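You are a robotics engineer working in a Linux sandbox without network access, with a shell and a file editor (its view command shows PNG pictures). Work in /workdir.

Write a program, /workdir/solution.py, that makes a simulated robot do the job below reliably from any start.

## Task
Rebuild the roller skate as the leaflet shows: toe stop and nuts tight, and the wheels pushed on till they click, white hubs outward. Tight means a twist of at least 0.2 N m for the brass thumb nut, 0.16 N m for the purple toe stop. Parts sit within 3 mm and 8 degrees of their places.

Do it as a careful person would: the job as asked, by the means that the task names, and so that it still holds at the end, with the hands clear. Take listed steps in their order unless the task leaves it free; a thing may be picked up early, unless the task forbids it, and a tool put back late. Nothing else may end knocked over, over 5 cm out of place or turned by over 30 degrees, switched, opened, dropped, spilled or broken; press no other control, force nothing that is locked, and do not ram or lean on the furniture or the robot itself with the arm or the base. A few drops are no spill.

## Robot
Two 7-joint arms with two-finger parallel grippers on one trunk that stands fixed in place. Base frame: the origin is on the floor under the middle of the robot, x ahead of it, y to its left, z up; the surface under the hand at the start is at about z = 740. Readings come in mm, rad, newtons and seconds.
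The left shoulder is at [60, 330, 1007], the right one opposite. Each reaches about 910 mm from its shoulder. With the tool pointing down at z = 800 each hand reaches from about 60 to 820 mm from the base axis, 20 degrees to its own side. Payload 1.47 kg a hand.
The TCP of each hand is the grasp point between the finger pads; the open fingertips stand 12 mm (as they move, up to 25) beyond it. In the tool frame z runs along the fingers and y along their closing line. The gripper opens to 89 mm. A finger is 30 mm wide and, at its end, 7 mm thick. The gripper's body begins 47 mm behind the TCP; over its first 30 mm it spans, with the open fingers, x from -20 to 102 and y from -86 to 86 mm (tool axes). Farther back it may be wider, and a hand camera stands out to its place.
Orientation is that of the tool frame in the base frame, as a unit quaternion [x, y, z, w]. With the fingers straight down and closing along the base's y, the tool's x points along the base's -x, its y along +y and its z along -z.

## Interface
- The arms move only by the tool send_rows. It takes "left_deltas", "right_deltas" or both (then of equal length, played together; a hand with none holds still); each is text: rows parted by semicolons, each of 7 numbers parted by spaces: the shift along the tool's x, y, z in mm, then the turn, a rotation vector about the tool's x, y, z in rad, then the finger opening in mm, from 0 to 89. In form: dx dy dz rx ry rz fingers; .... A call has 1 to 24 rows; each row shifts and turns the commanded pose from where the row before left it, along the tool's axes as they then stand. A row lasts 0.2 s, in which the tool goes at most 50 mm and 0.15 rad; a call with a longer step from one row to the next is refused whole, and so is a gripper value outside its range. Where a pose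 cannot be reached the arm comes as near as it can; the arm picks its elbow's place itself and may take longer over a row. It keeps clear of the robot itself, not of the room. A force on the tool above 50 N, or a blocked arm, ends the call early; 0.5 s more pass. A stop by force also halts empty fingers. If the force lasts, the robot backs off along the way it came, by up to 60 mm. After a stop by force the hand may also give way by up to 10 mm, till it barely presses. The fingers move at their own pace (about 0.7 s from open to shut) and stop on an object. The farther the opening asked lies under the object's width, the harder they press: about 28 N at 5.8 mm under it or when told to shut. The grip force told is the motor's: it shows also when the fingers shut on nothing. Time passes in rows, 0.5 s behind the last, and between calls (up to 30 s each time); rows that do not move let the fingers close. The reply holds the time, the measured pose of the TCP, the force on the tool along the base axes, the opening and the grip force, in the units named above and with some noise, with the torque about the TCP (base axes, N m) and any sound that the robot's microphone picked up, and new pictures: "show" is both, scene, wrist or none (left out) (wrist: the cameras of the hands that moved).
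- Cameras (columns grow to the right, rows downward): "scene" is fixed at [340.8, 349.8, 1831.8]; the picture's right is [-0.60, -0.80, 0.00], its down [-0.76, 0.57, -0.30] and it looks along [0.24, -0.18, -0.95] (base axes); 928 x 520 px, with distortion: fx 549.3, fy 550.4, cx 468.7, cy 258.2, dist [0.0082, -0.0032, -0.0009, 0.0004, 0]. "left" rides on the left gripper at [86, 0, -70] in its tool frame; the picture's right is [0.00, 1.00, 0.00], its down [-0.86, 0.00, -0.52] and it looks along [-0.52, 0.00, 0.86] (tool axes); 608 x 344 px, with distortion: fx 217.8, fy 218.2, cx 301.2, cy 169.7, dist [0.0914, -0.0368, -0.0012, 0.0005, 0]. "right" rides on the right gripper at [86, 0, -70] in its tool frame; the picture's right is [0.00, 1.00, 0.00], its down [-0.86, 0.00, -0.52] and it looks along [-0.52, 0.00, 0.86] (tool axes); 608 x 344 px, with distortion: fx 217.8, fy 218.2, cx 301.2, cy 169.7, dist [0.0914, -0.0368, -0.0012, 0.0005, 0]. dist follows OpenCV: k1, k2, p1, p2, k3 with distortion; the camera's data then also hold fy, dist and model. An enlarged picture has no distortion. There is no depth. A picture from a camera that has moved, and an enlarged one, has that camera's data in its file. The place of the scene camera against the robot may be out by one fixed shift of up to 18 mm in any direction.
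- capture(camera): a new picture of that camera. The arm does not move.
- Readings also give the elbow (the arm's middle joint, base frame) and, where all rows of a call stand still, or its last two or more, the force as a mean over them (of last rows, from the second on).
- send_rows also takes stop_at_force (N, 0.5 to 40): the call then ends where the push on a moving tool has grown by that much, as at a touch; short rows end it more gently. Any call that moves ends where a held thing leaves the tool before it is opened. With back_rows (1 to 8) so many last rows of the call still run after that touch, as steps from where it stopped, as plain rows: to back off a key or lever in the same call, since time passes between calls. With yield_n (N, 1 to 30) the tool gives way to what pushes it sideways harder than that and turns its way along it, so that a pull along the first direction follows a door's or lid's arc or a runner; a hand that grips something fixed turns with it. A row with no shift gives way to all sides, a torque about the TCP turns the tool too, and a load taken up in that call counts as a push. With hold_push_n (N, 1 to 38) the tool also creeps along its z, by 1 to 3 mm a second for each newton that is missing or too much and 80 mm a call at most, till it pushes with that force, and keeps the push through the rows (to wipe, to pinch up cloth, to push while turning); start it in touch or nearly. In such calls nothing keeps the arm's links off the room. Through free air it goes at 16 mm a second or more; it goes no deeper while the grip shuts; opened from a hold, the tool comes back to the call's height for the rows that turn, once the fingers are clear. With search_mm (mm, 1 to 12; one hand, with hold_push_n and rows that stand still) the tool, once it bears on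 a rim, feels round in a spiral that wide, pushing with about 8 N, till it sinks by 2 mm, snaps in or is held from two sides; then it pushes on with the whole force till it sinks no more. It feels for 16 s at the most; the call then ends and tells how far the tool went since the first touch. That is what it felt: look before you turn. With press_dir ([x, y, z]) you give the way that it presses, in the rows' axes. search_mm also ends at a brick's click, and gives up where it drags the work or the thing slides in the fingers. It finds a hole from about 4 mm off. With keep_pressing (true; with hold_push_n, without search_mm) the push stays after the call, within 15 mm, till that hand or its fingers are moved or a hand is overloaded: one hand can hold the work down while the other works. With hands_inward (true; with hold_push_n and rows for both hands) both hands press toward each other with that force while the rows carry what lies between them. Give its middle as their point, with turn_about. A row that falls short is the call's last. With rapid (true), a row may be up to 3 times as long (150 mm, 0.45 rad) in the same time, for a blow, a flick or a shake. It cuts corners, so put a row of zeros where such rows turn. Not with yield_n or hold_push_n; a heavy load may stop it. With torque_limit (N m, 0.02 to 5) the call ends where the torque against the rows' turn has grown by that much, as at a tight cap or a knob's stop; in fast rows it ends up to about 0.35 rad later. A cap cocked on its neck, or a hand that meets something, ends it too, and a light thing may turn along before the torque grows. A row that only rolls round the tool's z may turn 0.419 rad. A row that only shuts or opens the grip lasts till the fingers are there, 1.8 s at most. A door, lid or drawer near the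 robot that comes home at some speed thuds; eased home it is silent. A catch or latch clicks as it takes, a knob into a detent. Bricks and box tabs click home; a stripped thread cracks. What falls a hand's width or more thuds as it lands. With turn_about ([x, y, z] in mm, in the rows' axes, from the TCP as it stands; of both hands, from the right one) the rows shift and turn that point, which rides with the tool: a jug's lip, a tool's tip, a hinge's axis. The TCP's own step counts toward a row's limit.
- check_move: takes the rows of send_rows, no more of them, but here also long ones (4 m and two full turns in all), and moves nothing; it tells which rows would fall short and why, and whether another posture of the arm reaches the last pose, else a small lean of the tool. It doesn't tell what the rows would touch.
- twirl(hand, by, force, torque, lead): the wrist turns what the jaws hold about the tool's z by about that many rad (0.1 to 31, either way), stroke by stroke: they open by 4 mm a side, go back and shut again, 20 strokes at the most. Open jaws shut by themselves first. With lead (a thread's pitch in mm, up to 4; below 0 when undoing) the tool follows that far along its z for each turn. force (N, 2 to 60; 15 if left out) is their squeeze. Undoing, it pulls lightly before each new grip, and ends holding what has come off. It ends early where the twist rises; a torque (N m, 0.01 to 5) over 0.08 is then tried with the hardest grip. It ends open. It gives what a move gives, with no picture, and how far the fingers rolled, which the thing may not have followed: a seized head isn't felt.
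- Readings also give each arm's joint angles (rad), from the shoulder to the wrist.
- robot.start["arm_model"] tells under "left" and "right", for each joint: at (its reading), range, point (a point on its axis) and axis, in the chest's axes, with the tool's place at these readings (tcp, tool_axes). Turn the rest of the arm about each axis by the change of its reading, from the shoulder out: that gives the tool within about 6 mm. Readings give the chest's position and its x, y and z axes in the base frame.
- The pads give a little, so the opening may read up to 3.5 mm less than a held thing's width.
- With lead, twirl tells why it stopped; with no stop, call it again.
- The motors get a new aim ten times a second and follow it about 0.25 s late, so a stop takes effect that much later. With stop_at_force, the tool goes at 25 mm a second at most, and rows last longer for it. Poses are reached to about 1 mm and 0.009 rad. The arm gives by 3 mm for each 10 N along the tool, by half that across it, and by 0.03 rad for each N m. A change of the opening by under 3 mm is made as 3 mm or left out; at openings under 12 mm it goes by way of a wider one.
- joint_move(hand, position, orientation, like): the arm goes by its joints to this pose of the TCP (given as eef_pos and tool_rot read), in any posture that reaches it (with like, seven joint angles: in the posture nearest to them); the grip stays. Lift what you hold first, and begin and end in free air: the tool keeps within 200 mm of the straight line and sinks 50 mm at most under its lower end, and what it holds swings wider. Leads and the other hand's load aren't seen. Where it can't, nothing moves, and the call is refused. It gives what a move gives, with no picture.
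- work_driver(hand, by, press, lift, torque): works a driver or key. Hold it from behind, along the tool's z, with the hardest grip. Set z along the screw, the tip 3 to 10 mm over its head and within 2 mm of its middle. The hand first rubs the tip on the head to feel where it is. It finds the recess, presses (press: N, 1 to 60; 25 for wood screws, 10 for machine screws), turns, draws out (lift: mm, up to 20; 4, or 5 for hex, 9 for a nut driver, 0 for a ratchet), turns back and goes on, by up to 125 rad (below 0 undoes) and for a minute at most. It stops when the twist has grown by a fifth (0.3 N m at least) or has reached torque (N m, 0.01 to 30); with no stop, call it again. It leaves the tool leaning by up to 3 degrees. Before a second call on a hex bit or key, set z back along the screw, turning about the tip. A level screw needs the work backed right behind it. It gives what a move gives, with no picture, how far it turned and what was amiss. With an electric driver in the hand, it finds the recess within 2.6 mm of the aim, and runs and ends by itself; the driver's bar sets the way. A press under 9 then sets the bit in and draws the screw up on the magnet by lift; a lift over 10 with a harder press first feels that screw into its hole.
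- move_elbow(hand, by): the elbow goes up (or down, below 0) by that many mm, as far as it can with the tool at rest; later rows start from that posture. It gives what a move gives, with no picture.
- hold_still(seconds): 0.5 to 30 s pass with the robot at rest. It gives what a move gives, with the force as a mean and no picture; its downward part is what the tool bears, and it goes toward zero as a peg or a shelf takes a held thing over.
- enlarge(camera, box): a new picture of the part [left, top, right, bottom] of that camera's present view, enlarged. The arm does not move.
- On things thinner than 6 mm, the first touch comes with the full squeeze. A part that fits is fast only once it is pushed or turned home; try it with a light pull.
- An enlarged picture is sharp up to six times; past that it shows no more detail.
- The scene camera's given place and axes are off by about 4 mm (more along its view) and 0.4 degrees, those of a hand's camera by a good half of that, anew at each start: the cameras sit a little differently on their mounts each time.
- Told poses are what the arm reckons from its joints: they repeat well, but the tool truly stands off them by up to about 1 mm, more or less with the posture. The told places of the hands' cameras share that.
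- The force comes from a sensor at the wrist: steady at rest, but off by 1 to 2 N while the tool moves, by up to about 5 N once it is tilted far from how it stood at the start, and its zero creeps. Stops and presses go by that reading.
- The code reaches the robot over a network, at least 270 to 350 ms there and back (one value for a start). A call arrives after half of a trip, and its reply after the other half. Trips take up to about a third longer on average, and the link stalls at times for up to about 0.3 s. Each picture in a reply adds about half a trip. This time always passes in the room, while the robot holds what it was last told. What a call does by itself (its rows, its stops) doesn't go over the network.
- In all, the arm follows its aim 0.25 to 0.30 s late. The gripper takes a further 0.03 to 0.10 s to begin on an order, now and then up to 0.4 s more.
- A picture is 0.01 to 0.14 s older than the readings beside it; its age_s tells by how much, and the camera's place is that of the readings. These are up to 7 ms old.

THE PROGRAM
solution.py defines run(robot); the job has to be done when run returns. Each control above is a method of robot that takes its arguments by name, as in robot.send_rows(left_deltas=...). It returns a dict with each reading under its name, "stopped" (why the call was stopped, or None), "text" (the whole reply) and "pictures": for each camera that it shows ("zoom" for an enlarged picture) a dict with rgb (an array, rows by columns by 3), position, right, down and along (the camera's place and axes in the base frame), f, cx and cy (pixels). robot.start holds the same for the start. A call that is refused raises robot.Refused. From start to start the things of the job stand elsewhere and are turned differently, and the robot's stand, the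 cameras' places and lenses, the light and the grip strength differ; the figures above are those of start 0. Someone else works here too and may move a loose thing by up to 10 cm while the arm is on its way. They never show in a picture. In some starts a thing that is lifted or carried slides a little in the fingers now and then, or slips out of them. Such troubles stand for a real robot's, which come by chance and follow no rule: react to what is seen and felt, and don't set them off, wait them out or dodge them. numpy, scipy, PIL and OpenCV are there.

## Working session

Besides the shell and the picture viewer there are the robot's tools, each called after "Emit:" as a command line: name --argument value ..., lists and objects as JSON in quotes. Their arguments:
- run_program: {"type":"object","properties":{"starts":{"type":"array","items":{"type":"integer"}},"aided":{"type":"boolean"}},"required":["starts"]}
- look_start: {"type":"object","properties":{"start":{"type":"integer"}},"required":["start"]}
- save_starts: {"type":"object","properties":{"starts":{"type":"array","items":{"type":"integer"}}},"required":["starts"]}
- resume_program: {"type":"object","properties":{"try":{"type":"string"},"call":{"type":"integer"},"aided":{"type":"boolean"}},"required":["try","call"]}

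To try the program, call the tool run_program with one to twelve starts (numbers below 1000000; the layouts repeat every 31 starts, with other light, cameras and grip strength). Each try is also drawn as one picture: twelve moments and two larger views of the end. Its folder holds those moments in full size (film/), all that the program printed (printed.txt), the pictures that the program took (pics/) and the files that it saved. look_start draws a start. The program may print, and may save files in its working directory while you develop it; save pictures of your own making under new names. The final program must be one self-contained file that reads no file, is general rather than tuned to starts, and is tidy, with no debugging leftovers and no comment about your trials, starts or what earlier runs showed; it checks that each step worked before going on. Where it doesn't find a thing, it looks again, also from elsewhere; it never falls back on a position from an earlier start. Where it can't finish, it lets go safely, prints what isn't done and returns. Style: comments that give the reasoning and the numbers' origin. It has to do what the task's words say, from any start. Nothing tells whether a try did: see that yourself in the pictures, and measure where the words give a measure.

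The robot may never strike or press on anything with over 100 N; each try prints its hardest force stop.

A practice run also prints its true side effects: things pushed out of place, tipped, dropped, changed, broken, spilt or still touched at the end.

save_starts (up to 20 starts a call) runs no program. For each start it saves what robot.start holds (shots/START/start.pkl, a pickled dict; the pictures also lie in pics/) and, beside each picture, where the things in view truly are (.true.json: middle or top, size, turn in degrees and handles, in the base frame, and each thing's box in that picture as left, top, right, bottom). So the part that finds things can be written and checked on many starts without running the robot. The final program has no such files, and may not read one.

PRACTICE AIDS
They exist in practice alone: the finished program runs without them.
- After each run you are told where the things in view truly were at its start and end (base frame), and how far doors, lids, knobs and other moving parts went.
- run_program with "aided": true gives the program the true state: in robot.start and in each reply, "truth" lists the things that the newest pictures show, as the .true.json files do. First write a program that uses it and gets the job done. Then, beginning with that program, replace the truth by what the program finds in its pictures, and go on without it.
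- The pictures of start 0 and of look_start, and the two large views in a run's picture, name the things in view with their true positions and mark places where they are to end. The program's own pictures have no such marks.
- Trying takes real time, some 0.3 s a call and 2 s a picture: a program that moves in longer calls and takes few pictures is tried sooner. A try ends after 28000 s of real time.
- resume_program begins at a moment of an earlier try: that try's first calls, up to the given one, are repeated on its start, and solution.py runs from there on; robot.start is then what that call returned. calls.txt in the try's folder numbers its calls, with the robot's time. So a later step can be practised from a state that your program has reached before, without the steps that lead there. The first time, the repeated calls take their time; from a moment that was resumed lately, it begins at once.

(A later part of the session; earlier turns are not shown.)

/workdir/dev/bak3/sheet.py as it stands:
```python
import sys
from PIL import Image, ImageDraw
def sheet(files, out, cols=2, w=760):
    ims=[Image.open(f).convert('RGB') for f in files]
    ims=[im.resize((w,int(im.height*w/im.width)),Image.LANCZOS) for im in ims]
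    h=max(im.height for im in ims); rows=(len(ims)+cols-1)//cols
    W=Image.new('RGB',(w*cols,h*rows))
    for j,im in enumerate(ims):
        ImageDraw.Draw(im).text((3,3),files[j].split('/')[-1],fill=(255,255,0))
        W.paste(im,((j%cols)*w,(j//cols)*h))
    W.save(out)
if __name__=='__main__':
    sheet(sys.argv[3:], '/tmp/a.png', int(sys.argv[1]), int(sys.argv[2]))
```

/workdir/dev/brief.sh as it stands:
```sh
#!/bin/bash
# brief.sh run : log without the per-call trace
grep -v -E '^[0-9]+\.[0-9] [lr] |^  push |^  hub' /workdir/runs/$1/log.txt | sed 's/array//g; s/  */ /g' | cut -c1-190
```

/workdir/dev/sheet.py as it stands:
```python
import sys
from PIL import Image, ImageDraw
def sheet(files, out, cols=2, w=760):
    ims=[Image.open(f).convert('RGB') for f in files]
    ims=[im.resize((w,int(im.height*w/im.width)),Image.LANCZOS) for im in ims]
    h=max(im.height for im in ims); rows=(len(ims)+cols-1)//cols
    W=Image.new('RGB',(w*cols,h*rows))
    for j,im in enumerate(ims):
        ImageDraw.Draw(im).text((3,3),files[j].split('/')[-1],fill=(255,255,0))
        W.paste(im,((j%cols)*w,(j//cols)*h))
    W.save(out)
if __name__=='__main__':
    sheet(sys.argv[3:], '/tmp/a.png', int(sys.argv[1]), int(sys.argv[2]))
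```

Emit:
run_program --starts '[10,11,12,13]' --aided true

```text
start 10: the program ran to its end; ended at 899 s after 467 calls; force stops 0; side effects: none; picture: runs/028_start10/film.png
truly, at the start (base frame, mm): steel washer middle [669.0, 278.0, 760.0], turned -103.0 degrees; orange cushion middle [682.0, 332.0, 756.0], turned -103.0 degrees; blue cushion middle [694.0, 386.0, 755.0], turned -103.0 degrees; steel washer middle [706.0, 439.0, 760.0], turned -103.0 degrees; skate truck middle [608.0, 475.0, 773.0], turned -13.0 degrees; steel washer middle [740.0, -112.0, 760.0], turned -80.0 degrees; orange cushion middle [750.0, -166.0, 756.0], turned -80.0 degrees; blue cushion middle [760.0, -220.0, 755.0], turned -80.0 degrees; steel washer middle [769.0, -274.0, 760.0], turned -80.0 degrees; skate truck middle [669.0, -305.0, 773.0], turned 10.0 degrees; pink wheel middle [566.0, 299.0, 780.0], turned -80.0 degrees; pink wheel middle [581.0, 365.0, 780.0], turned -80.0 degrees; brass thumb nut middle [719.0, 496.0, 755.0], turned -103.0 degrees; pink wheel middle [637.0, -127.0, 780.0], turned -103.0 degrees; pink wheel middle [648.0, -194.0, 780.0], turned -103.0 degrees; brass thumb nut middle [779.0, -332.0, 755.0], turned -80.0 degrees
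truly, at the end (base frame, mm): steel washer middle [669.0, 278.0, 760.0], turned -103.0 degrees; orange cushion middle [682.0, 332.0, 756.0], turned -103.0 degrees; blue cushion middle [694.0, 386.0, 755.0], turned -103.0 degrees; steel washer middle [706.0, 439.0, 760.0], turned -103.0 degrees; skate truck middle [608.0, 475.0, 773.0], turned -13.0 degrees; steel washer middle [740.0, -112.0, 760.0], turned -80.0 degrees; orange cushion middle [750.0, -166.0, 756.0], turned -80.0 degrees; blue cushion middle [760.0, -220.0, 755.0], turned -80.0 degrees; steel washer middle [769.0, -274.0, 760.0], turned -80.0 degrees; skate truck middle [669.0, -305.0, 773.0], turned 10.0 degrees; pink wheel middle [566.0, 299.0, 780.0], turned -80.0 degrees; pink wheel middle [581.0, 365.0, 780.0], turned -80.0 degrees; brass thumb nut middle [719.0, 496.0, 755.0], turned -103.0 degrees; pink wheel middle [637.0, -127.0, 780.0], turned -103.0 degrees; pink wheel middle [648.0, -194.0, 780.0], turned -103.0 degrees; brass thumb nut middle [779.0, -332.0, 755.0], turned -80.0 degrees
NOTE drop toe stop [584.  44. 939.] 0.28
toe stop: the toe stop slipped out of the fingers; trying again
== turn over toe stop: left cost 15.74 z [ 0.49 -0.52 -0.7 ] ('hand', array([ 0.72, -0.68, -0.14]), array([ 0.01,  0.99, -0.14]), array([ 580.2 ,  -99.  , 1131.05]))
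toe stop: the fingers met something over the toe stop; trying again
== turn over toe stop: left cost 16.91 z [ 0.54 -0.59 -0.6 ] ('hand', array([ 0.09, -0.87, -0.49]), array([ 0.09,  0.87, -0.49]), array([ 580.2 ,    0.  , 1131.05]))
toe stop: the fingers met something over the toe stop; trying again
== turn over toe stop: left cost 18.00 z [ 0.57 -0.4  -0.72] ('hand', array([ 0.72, -0.68, -0.14]), array([ 0.01,  0.99, -0.14]), array([ 580.2 ,  -99.  , 1131.05]))
toe stop: the toe stop is not where it was; trying again
== turn over toe stop: left cost 17.60 z [ 0.57 -0.39 -0.72] ('hand', array([ 0.72, -0.68, -0.14]), array([ 0.01,  0.99, -0.14]), array([ 580.2 ,  -99.  , 1131.05]))
toe stop: the toe stop is not where it was; trying again
== turn over toe stop: left cost 17.30 z [ 0.57 -0.4  -0.72] ('hand', array([ 0.72, -0.68, -0.14]), array([ 0.01,  0.99, -0.14]), array([ 580.2 ,  -99.  , 1131.05]))
toe stop: the toe stop is not where it was; trying again
== turn over toe stop: left cost 17.82 z [ 0.58 -0.39 -0.72] ('hand', array([ 0.72, -0.68, -0.14]), array([ 0.01,  0.99, -0.14]), array([ 580.2 ,  -99.  , 1131.05]))
toe stop: the toe stop is not where it was; trying again
== turn over toe stop: left cost 17.64 z [ 0.57 -0.4  -0.72] ('hand', array([ 0.72, -0.68, -0.14]), array([ 0.01,  0.99, -0.14]), array([ 580.2 ,  -99.  , 1131.05]))
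toe stop: the toe stop is not where it was; trying again
DEFEAT the toe stop could not be fitted

start 11: the program ran to its end; ended at 112 s after 57 calls; force stops 0; side effects: none; picture: runs/028_start11/film.png
truly, at the start (base frame, mm): steel washer middle [694.0, 231.0, 760.0], turned -94.0 degrees; orange cushion middle [698.0, 285.0, 756.0], turned -94.0 degrees; blue cushion middle [702.0, 340.0, 755.0], turned -94.0 degrees; steel washer middle [705.0, 395.0, 760.0], turned -94.0 degrees; skate truck middle [603.0, 415.0, 773.0], turned -4.0 degrees; steel washer middle [693.0, -113.0, 760.0], turned -90.0 degrees; orange cushion middle [693.0, -168.0, 756.0], turned -90.0 degrees; blue cushion middle [694.0, -223.0, 755.0], turned -90.0 degrees; steel washer middle [694.0, -278.0, 760.0], turned -90.0 degrees; skate truck middle [590.0, -292.0, 773.0], turned 0.0 degrees; pink wheel middle [589.0, 235.0, 780.0], turned -71.0 degrees; pink wheel middle [594.0, 303.0, 780.0], turned -72.0 degrees; brass thumb nut middle [709.0, 453.0, 755.0], turned -94.0 degrees; pink wheel middle [588.0, -111.0, 780.0], turned -112.0 degrees; pink wheel middle [588.0, -179.0, 780.0], turned -112.0 degrees; brass thumb nut middle [694.0, -336.0, 755.0], turned -90.0 degrees
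truly, at the end (base frame, mm): steel washer middle [694.0, 231.0, 760.0], turned -94.0 degrees; orange cushion middle [698.0, 285.0, 756.0], turned -94.0 degrees; blue cushion middle [702.0, 340.0, 755.0], turned -94.0 degrees; steel washer middle [705.0, 395.0, 760.0], turned -94.0 degrees; skate truck middle [603.0, 415.0, 773.0], turned -4.0 degrees; steel washer middle [693.0, -113.0, 760.0], turned -90.0 degrees; orange cushion middle [693.0, -168.0, 756.0], turned -90.0 degrees; blue cushion middle [694.0, -223.0, 755.0], turned -90.0 degrees; steel washer middle [694.0, -278.0, 760.0], turned -90.0 degrees; skate truck middle [590.0, -292.0, 773.0], turned 0.0 degrees; pink wheel middle [589.0, 235.0, 780.0], turned -71.0 degrees; pink wheel middle [594.0, 303.0, 780.0], turned -72.0 degrees; brass thumb nut middle [709.0, 453.0, 755.0], turned -94.0 degrees; pink wheel middle [588.0, -111.0, 780.0], turned -19.0 degrees; pink wheel middle [588.0, -179.0, 780.0], turned -23.0 degrees; brass thumb nut middle [694.0, -336.0, 755.0], turned -90.0 degrees
NOTE drop toe stop [576.  15. 928.] 0.02
toe stop: the toe stop slipped out of the fingers; trying again
DEFEAT a toe stop lies where the fingers cannot get at it

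start 12: the program crashed; ended at 155 s after 68 calls; force stops 0; side effects: skate stop is still touched; picture: runs/028_start12/film.png
truly, at the start (base frame, mm): steel washer middle [643.0, 185.0, 760.0], turned -100.0 degrees; orange cushion middle [652.0, 240.0, 756.0], turned -100.0 degrees; blue cushion middle [662.0, 294.0, 755.0], turned -100.0 degrees; steel washer middle [671.0, 348.0, 760.0], turned -100.0 degrees; skate truck middle [571.0, 379.0, 773.0], turned -10.0 degrees; steel washer middle [797.0, -55.0, 760.0], turned -93.0 degrees; orange cushion middle [793.0, -109.0, 756.0], turned -93.0 degrees; blue cushion middle [790.0, -164.0, 755.0], turned -93.0 degrees; steel washer middle [787.0, -219.0, 760.0], turned -93.0 degrees; skate truck middle [683.0, -226.0, 773.0], turned -3.0 degrees; pink wheel middle [539.0, 200.0, 780.0], turned -30.0 degrees; pink wheel middle [550.0, 267.0, 780.0], turned -30.0 degrees; brass thumb nut middle [681.0, 405.0, 755.0], turned -100.0 degrees; pink wheel middle [692.0, -46.0, 780.0], turned -116.0 degrees; pink wheel middle [688.0, -113.0, 780.0], turned -116.0 degrees; brass thumb nut middle [784.0, -277.0, 755.0], turned -93.0 degrees
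truly, at the end (base frame, mm): steel washer middle [643.0, 185.0, 760.0], turned -100.0 degrees; orange cushion middle [652.0, 240.0, 756.0], turned -100.0 degrees; blue cushion middle [662.0, 294.0, 755.0], turned -100.0 degrees; steel washer middle [671.0, 348.0, 760.0], turned -100.0 degrees; skate truck middle [571.0, 379.0, 773.0], turned -10.0 degrees; steel washer middle [797.0, -55.0, 760.0], turned -93.0 degrees; orange cushion middle [793.0, -109.0, 756.0], turned -93.0 degrees; blue cushion middle [790.0, -164.0, 755.0], turned -93.0 degrees; steel washer middle [787.0, -219.0, 760.0], turned -93.0 degrees; skate truck middle [683.0, -226.0, 773.0], turned -3.0 degrees; pink wheel middle [539.0, 200.0, 780.0], turned -30.0 degrees; pink wheel middle [550.0, 267.0, 780.0], turned -30.0 degrees; brass thumb nut middle [681.0, 405.0, 755.0], turned -100.0 degrees; pink wheel middle [692.0, -46.0, 780.0], turned 33.0 degrees; pink wheel middle [688.0, -113.0, 780.0], turned 94.0 degrees; brass thumb nut middle [784.0, -277.0, 755.0], turned -93.0 degrees
NOTE found toe stop [511. -12. 756.] up [0. 0. 1.] true [513.0, -12.0, 756.0] 0
NOTE drop toe stop [515. -10. 897.] 0.37
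toe stop: the toe stop slipped out of the fingers; trying again
toe stop: the toe stop slipped out of the fingers; trying again
Traceback (most recent call last):
  File "solution.py", line 1848, in run
    job.fill(slot)
    ~~~~~~~~^^^^^^
  File "solution.py", line 1710, in fill
    self.attempt(slot)
    ~~~~~~~~~~~~^^^^^^
  File "solution.py", line 1694, in attempt
    seat = self.slide_on(slot, plan.place)
  File "solution.py", line 1545, in slide_on
    seat = self.sight(slot) @ turn
           ~~~~~~~~~~^^^^^^
  File "solution.py", line 1537, in sight
    print('  host', round(host_score, 2), seat[:3, 3] - self.seat(slot)[:3, 3], 'pin', round(pin_score, 2), pin[:3, 3] - seat[:3, 3]); save_fit('sight ' + slot.name, view, [(kind.shape, T), (shape, host, screens), (slot.pin, pin, screens)], f'{score:.2f} {host_score:.2f} {pin_score:.2f}')  #D
                                                                                                                                                                                                                                                    ^^^^^
NameError: name 'score' is not defined

start 13: the program ran to its end; ended at 251 s after 117 calls; force stops 0; side effects: none; picture: runs/028_start13/film.png
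truly, at the start (base frame, mm): steel washer middle [695.0, 264.0, 760.0], turned -95.0 degrees; orange cushion middle [700.0, 319.0, 756.0], turned -95.0 degrees; blue cushion middle [705.0, 374.0, 755.0], turned -95.0 degrees; steel washer middle [709.0, 428.0, 760.0], turned -95.0 degrees; skate truck middle [607.0, 450.0, 773.0], turned -5.0 degrees; steel washer middle [749.0, -12.0, 760.0], turned -85.0 degrees; orange cushion middle [754.0, -67.0, 756.0], turned -85.0 degrees; blue cushion middle [759.0, -121.0, 755.0], turned -85.0 degrees; steel washer middle [763.0, -176.0, 760.0], turned -85.0 degrees; skate truck middle [661.0, -199.0, 773.0], turned 5.0 degrees; pink wheel middle [590.0, 270.0, 780.0], turned -72.0 degrees; pink wheel middle [596.0, 337.0, 780.0], turned -72.0 degrees; brass thumb nut middle [714.0, 486.0, 755.0], turned -95.0 degrees; pink wheel middle [644.0, -18.0, 780.0], turned -107.0 degrees; pink wheel middle [650.0, -86.0, 780.0], turned -107.0 degrees; brass thumb nut middle [769.0, -234.0, 755.0], turned -85.0 degrees
truly, at the end (base frame, mm): steel washer middle [695.0, 264.0, 760.0], turned -95.0 degrees; orange cushion middle [700.0, 319.0, 756.0], turned -95.0 degrees; blue cushion middle [705.0, 374.0, 755.0], turned -95.0 degrees; steel washer middle [709.0, 428.0, 760.0], turned -95.0 degrees; skate truck middle [607.0, 450.0, 773.0], turned -5.0 degrees; steel washer middle [749.0, -12.0, 760.0], turned -85.0 degrees; orange cushion middle [754.0, -67.0, 756.0], turned -85.0 degrees; blue cushion middle [759.0, -121.0, 755.0], turned -85.0 degrees; steel washer middle [763.0, -176.0, 760.0], turned -85.0 degrees; skate truck middle [661.0, -199.0, 773.0], turned 5.0 degrees; pink wheel middle [590.0, 270.0,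 780.0], turned -72.0 degrees; pink wheel middle [596.0, 337.0, 780.0], turned -72.0 degrees; brass thumb nut middle [714.0, 486.0, 755.0], turned -95.0 degrees; pink wheel middle [647.0, -25.0, 781.0], turned 141.0 degrees; pink wheel middle [650.0, -86.0, 780.0], turned -114.0 degrees; brass thumb nut middle [769.0, -234.0, 755.0], turned -85.0 degrees
NOTE drop toe stop [558.  35. 939.] 0.1
toe stop: the toe stop slipped out of the fingers; trying again
== turn over toe stop: left cost 13.87 z [ 0.16  0.06 -0.98] ('hand', array([-0.06, -1.  , -0.07]), array([-0.06,  1.  , -0.07]), array([ 580.  ,    0.1 , 1130.02]))
toe stop: the toe stop slipped out of the fingers; trying again
DEFEAT a toe stop is not to be found
```

```bash
cd /workdir/dev; sed -i "s/f'{score:.2f} {host_score:.2f} {pin_score:.2f}'/f'{host_score:.2f} {pin_score:.2f}'/" job.py; for s in 10 11 12 13; do echo "--- $s"; ./brief.sh 028_start$s | sed -n '/NOTE drop/,$p' | head -18; done; cd ../runs; python3 ../dev/sheet.py 4 420 $(ls 028_start10/f*stray2* | sed -n 3,4p) $(ls 028_start10/f*pick* | sed -n 2,4p) $(ls 028_start11/f*wide* | sed -n 2p) $(ls 028_start11/f*stray2* | sed -n 3,4p) $(ls 028_start12/f*stray2* | sed -n 3,4p) $(ls 028_start12/f*pick* | sed -n 2p) $(ls 028_start13/f*stray2* | sed -n 3,4p) $(ls 028_start13/f*pick* | sed -n 2p) 028_start13/film/{08,11}*
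```

```text
--- 10
NOTE drop toe stop [584. 44. 939.] 0.28
toe stop: the toe stop slipped out of the fingers; trying again
 wide toe stop [584.3 43.8 755. ] []
 wide toe stop [547.55 20.21 755. ] []
 wide toe stop [717.42 110.45 903.05] [[606.0, 110.0, 932.0], [637.0, 110.0, 916.0], [717.0, 110.0, 917.0], [797.0, 111.0, 917.0]]
 stray 0.34 [798.62 174.24 920.79] [1. 0. 0.08]
 two looks 0.18 [792.59 165.73 952.89] [ 1. 0. -0.] air 194.1 leaning 0.19 [792.54 166.77 952.69] [0.99 0.01 0.16]
 wide toe stop [547.3 200.21 755. ] []
 wide toe stop [747.55 20.49 755. ] []
 wide toe stop [ 547.79 -159.79 755. ] []
 wide toe stop [747.3 200.49 755. ] [[843.0, 212.0, 756.0], [825.0, 260.0, 756.0]]
 stray 0.68 [848.98 211.1 754.85] [ 0.04 -0.09 -1. ]
 two looks 0.28 [848.45 210.89 755.99] [-0. -0. -1.] air 0.5 leaning 0.41 [848.25 211.08 757.54] [-0.01 -0.11 -0.99]
 stray 0.43 [815.9 279.16 758.8 ] [-0.98 -0. 0.19]
 two looks 0.26 [810.06 295.09 755.54] [ 1. 0. -0.] air -3.3 leaning 0.3 [816.99 281.08 753.93] [-0.98 -0. 0.21]
 wide toe stop [ 747.79 -159.51 755. ] []
 wide toe stop [547.05 380.21 755. ] []
 wide toe stop [747.05 380.49 755. ] [[825.0, 245.0, 756.0], [833.0, 439.0, 756.0]]
--- 11
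NOTE drop toe stop [576. 15. 928.] 0.02
toe stop: the toe stop slipped out of the fingers; trying again
 wide toe stop [576. 15.1 755. ] []
 wide toe stop [546.4 20.49 755. ] []
 wide toe stop [716.33 110.63 901.59] [[605.0, 111.0, 931.0], [636.0, 111.0, 915.0], [716.0, 111.0, 915.0], [796.0, 111.0, 915.0]]
 wide toe stop [746.4 20.65 755. ] []
 wide toe stop [ 546.55 -159.51 755. ] [[644.0, -174.0, 766.0]]
 stray 0.68 [ 640.84 -173.47 767.41] [ 1. -0. -0.]
 two looks 0.71 [ 640.61 -173.39 768.44] [1. 0. 0.] air -0.4 leaning 0.71 [ 640.61 -173.38 768.44] [ 1. -0. 0.]
DEFEAT a toe stop lies where the fingers cannot get at it
--- 12
NOTE drop toe stop [515. -10. 897.] 0.37
toe stop: the toe stop slipped out of the fingers; trying again
 wide toe stop [515.3 -10.2 755. ] [[625.0, -24.0, 756.0]]
 stray 0.75 [624.27 -24.1 758.77] [1. 0. 0.01]
 two looks 0.73 [624.57 -24.14 757.89] [ 1. -0. 0.] air -1.0 leaning 0.74 [624.54 -24.14 757.87] [1. 0. 0.01]
== toe stop: left cost 9.04 from [624.29 -24.11 758.88] z [ 0.86 -0.12 -0.5 ] -> [ 0. 0.5 -0.87] arc 100
 pick toe stop 0.62 (([626.41, -24.96, 759.94]), ([ 2.12, -0.85, 1.06]), ([-0. , -0. , 0.08]))
toe stop: the toe stop slipped out of the fingers; trying again
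 wide toe stop [608.1 -21.4 755. ] [[617.0, 8.0, 756.0]]
 stray 0.8 [618.79 9.02 757.51] [-0.83 -0.11 0.55]
 two looks 0.26 [616.95 6.75 756.32] [-0. -0. 1.] air 0.8 leaning 0.77 [618.84 9.06 756.31] [-0.83 -0.11 0.55]
== toe stop: left cost 5.12 from [618.84 9.06 756.31] z [ 0.34 0.29 -0.89] -> [ 0.49 0.09 -0.87] arc 150
 pick toe stop 0.64 (([619.08, 6.93, 757.41]), ([ 0.24, -2.13, 1.1 ]), ([-0. , 0. , -0.55]))
 held 0.56 [0.09 0.38 0.02] [0.02 0.13 0. ] slid 0.57 [0.05 0.37 0.1 ] [0.07 0.56 0.01]
 host 0.71 [-0.42 1.04 0.94] pin 0.51 [ 0.17 -0. -0. ]
--- 13
NOTE drop toe stop [558. 35. 939.] 0.1
toe stop: the toe stop slipped out of the fingers; trying again
 wide toe stop [558.1 34.9 755. ] [[479.0, -110.0, 756.0]]
 stray 0.69 [ 476.26 -115.76 753.04] [ 0.01 0. -1. ]
 two looks 0.64 [ 476.89 -114.82 755.71] [-0. -0. -1.] air 0.2 leaning 0.64 [ 476.89 -114.81 755.68] [ 0. 0. -1.]
== turn over toe stop: left cost 13.87 z [ 0.16 0.06 -0.98] ('hand', ([-0.06, -1. , -0.07]), ([-0.06, 1. , -0.07]), ([ 580. , 0.1 , 1130.02]))
 pick toe stop 0.68 (([ 476.1 , -114.95, 754.43]), ([-0.75, -0.06, -1.1 ]), ([-0., 0., 0.]))
 held 0.5 [ 0.42 0.32 -0.17] [0.1 0.15 0. ] slid 0.66 [1.57 0.18 0.49] [ 0.71 0.83 -0.04]
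 handed True 37.6 [-1.5 -1.1 0.3] [-0.2 0.5 -0.3] [0.42 0.17 0.21]
 lay down right 4.94 [519.34 110.2 761.68] [0.26 0. 0.97]
toe stop: the toe stop slipped out of the fingers; trying again
 wide toe stop [514.4 114.3 755. ] []
 wide toe stop [549.27 200.16 755. ] []
 wide toe stop [548.78 20.16 755. ] []
 wide toe stop [719.03 109.7 902.02] [[608.0, 110.0, 931.0], [639.0, 110.0, 915.0], [719.0, 110.0, 916.0], [799.0, 109.0, 916.0]]
 wide toe stop [749.27 199.61 755. ] [[806.0, 298.0, 756.0]]
 stray 0.4 [794.65 293.85 758.8 ] [-0.99 -0.01 -0.12]
 two looks 0.25 [793.28 295.38 754.11] [ 1. -0. -0.] air -4.7 leaning 0.32 [795.12 294.58 753.09] [-0.99 -0.01 -0.13]
```

View /tmp/a.png

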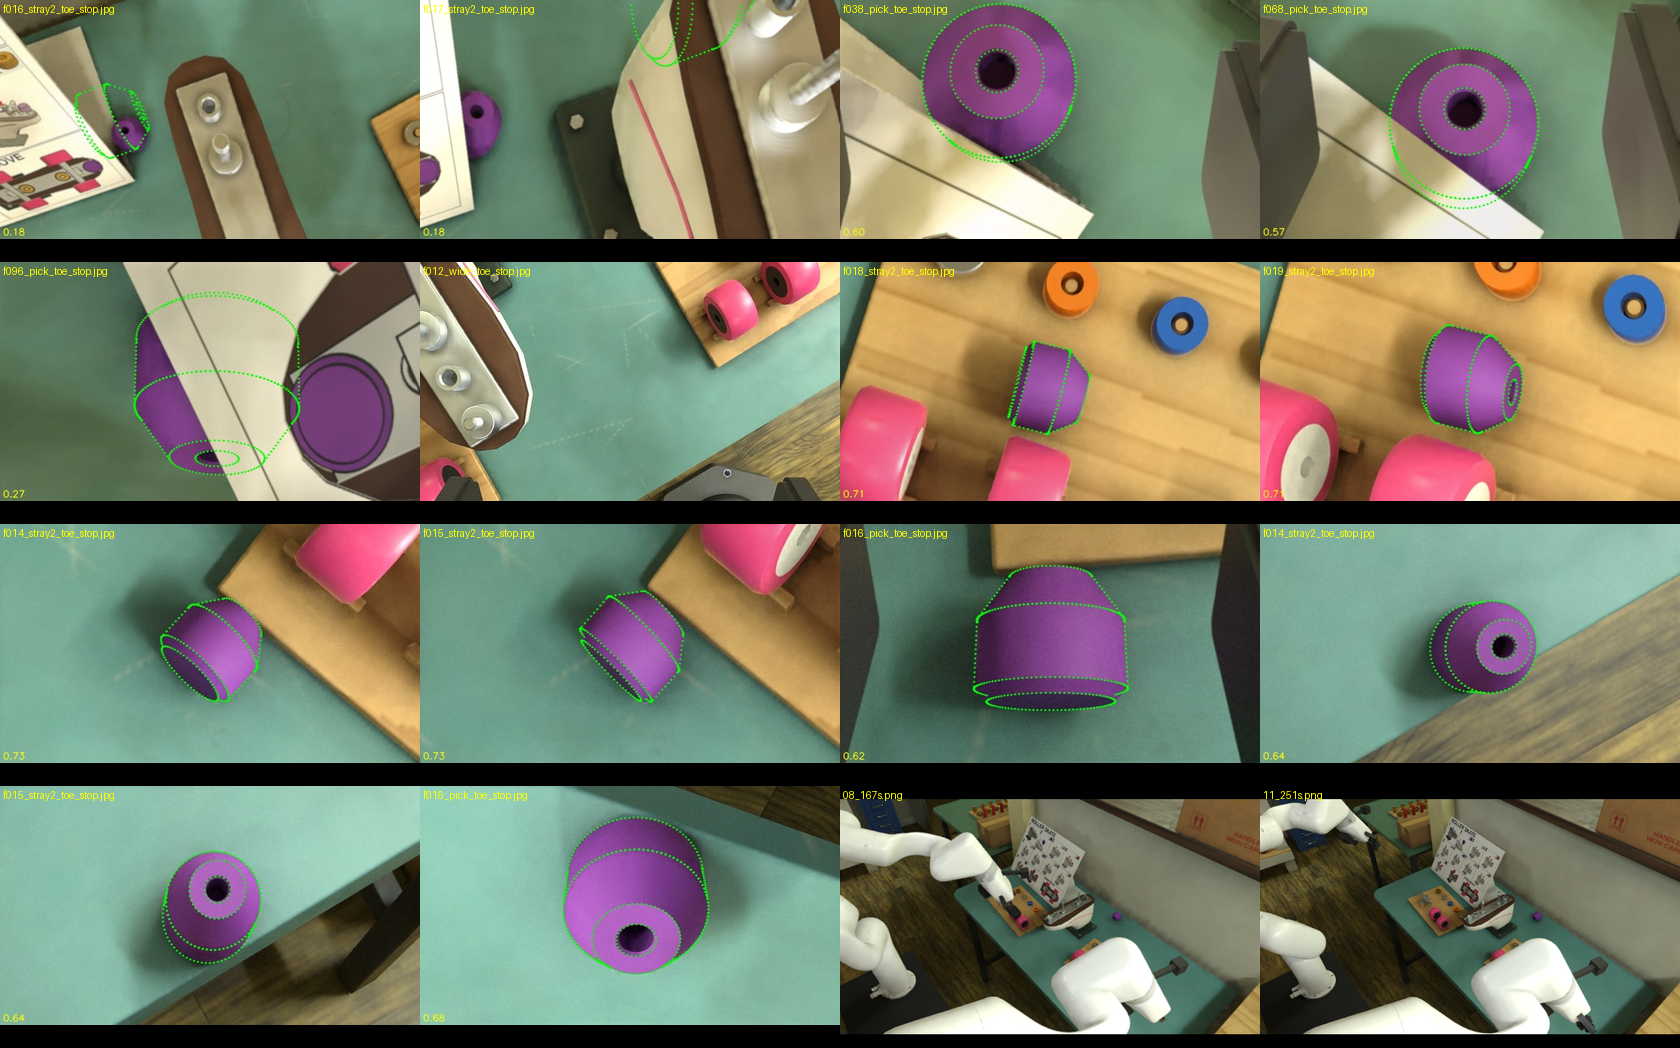

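```bash
cd /workdir/runs; grep -n -A9 'pick toe stop 0.62' 028_start12/log.txt | cut -c1-250; echo; grep -n -B9 -A14 'handed' 028_start13/log.txt | cut -c1-250
```

```text
51:  pick toe stop 0.62 (array([626.41, -24.96, 759.94]), array([ 2.12, -0.85,  1.06]), array([-0.  , -0.  ,  0.08]))
52-107.8 l move<take<attempt p[607.8 -21.9 770.2] F[-0.1 -0.5  0.1] M[ 0.08 -0.05  0.1 ] g58.1 q0.7 0.7 -0.1 1.9 -2.3 0.6 2.7
53-109.8 l fingers<take<attempt p[607.7 -21.8 769.9] F[ 0.3 -0.2  0.1] M[ 0.05 -0.02  0.05] g37.1 q0.7 0.7 -0.1 1.9 -2.3 0.6 2.7
54-112.0 l move<carry<carry p[608.1 -21.4 956.7] F[ 0.  -0.4 -0.6] M[ 0.06 -0.11  0.1 ] g0.0 q0.8 0.3 -0.2 2.0 -1.8 0.4 2.1 heard: thud stopped in row 7 (left hand): the held thing left the tool; the commanded pose is now the measured one
55-toe stop: the toe stop slipped out of the fingers; trying again
56-114.6 l move<rise<use p[ 585.4   -7.2 1046.7] F[-0.2 -0.1 -0.1] M[ 0.04 -0.08  0.05] g0.0 q0.8 0.1 -0.2 2.0 -1.5 0.4 1.8
57-117.6 l swing<park<use p[ 436.1  517.1 1110.1] F[0.1 0.1 0.1] M[0.   0.   0.01] g0.0 q-0.4 -0.6 -0.0 2.3 -0.0 0.9 0.0
58-120.3 r swing<overlook<sightings p[ 565.3  -43.  1045.9] F[ 0.5 -0.2 -0.2] M[0.03 0.06 0.01] g88.5 q0.5 0.0 0.1 2.0 -0.0 0.7 0.0
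59-  wide toe stop [608.1 -21.4 755. ] [[617.0, 8.0, 756.0]]
60-  stray 0.8 [618.79   9.02 757.51] [-0.83 -0.11  0.55]

51-116.0 l move<hand_over<turn_over p[ 471.8 -116.6  796.2] F[ 0.1  0.4 -0.5] M[-0.06  0.02  0.  ] g38.0 q0.9 0.6 -0.0 1.7 -0.2 0.8 -1.8
52-118.5 l move<rise<hand_over p[ 453.   -96.4 1044.6] F[ 0.1  0.4 -0.6] M[-0.06  0.01  0.  ] g38.0 q0.9 0.3 0.0 1.4 -0.2 1.3 -1.9
53-121.8 l swing<park<hand_over p[ 435.5  517.7 1109.9] F[ 0.2  0.5 -0.3] M[-0.07  0.05 -0.02] g37.6 q-0.5 -0.6 -0.0 2.3 -0.0 0.9 0.0
54-125.9 l swing<<lambda><hand_over p[ 581.1   24.1 1131. ] F[-0.2  0.5 -0.3] M[ 0.03 -0.02  0.04] g37.6 q-0.1 0.3 0.3 1.8 1.5 1.4 -1.3
55-  held 0.5 [ 0.42  0.32 -0.17] [0.1  0.15 0.  ] slid 0.66 [1.57 0.18 0.49] [ 0.71  0.83 -0.04]
56-129.9 r fingers<hand_over<turn_over p[ 472.1 -412.5 1110.1] F[0.1 0.4 0.2] M[-0.08  0.02 -0.02] g58.0 q-0.2 -0.6 -0.0 2.3 -0.0 0.9 -0.0
57-132.6 r swing<hand_over<turn_over p[ 585.8 -152.8 1138.3] F[-0.3 -0.5  0.2] M[-0.06 -0.01 -0.06] g58.0 q-0.4 0.3 0.3 1.8 1.4 1.6 0.2
58-139.1 r move<hand_over<turn_over p[ 581.3  -23.3 1129.7] F[-0.3 -0.7  0.4] M[-0.09 -0.01 -0.05] g58.0 q-0.2 0.3 0.4 1.8 1.5 1.4 0.2
59-141.0 r fingers<hand_over<turn_over p[ 581.1  -23.4 1129.5] F[-1.5 -1.1  0.3] M[-0.08 -0.02 -0.06] g37.6 q-0.2 0.3 0.4 1.8 1.5 1.4 0.2
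60:  handed True 37.6 [-1.5 -1.1  0.3] [-0.2  0.5 -0.3] [0.42 0.17 0.21]
61-142.3 l fingers<hand_over<turn_over p[ 581.1   23.8 1131.1] F[-0.2  0.4  0. ] M[ 0.   -0.02  0.05] g48.8 q-0.1 0.3 0.3 1.8 1.5 1.4 -1.3
62-144.8 l move<hand_over<turn_over p[ 583.5   62.7 1134.3] F[-0.2  0.3  0.1] M[ 0.01 -0.03  0.04] g48.8 q-0.2 0.3 0.2 1.8 1.5 1.5 -1.3
63-146.7 l move<hand_over<turn_over p[ 588.9  152.9 1140.6] F[-0.2  0.3  0.1] M[ 0.   -0.03  0.04] g48.8 q-0.3 0.3 0.2 1.7 1.4 1.7 -1.3
64-149.6 l swing<park<hand_over p[ 435.   517.4 1110.2] F[ 0.   0.3 -0.2] M[-0.03 -0.01 -0.01] g48.8 q-0.5 -0.6 -0.0 2.3 -0.0 0.9 0.0
65-152.5 r swing<park<hand_over p[ 471.5 -412.4 1109.9] F[ 0.1  0.5 -0.1] M[-0.08  0.01 -0.03] g37.6 q-0.2 -0.6 -0.0 2.3 -0.0 0.9 0.0
66-  lay down right 4.94 [519.34 110.2  761.68] [0.26 0.   0.97]
67-157.4 r move<carry<carry p[514.4 114.3 967.2] F[-0.5  0.4  0.4] M[-0.07 -0.07  0.  ] g0.0 q0.5 0.6 0.5 1.3 -0.6 1.3 0.1 heard: thud stopped in row 19 (right hand): the held thing left the tool; the commanded pose is now the measured one
68-toe stop: the toe stop slipped out of the fingers; trying again
69-158.9 r move<rise<use p[ 495.6   94.6 1044.1] F[ 0.1  0.5 -0.1] M[-0.1   0.01  0.  ] g0.0 q0.5 0.5 0.6 1.3 -0.5 1.5 0.0
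70-161.3 r swing<park<use p[ 471.9 -412.6 1110.4] F[0.1 0.6 0.2] M[-0.1   0.03 -0.03] g0.0 q-0.2 -0.6 -0.0 2.3 -0.0 0.9 0.0
71-164.3 l swing<overlook<sightings p[ 473.4  132.6 1045. ] F[0.  0.4 0. ] M[-0.06  0.   -0.02] g48.8 q0.4 -0.4 0.0 2.4 -0.0 0.7 0.0
72-166.6 l fingers<overlook<sightings p[ 472.8  131.6 1045. ] F[-0.1  0.4  0.1] M[-0.05  0.   -0.02] g88.7 q0.4 -0.4 0.0 2.4 -0.0 0.7 0.0
73-  wide toe stop [514.4 114.3 755. ] []
74-168.6 l swing<overlook<sightings p[ 505.3  210.  1044.8] F[-0.1  0.3  0.1] M[-0.04 -0.03  0.  ] g88.7 q0.3 -0.4 0.0 2.4 0.0 0.7 0.0
```

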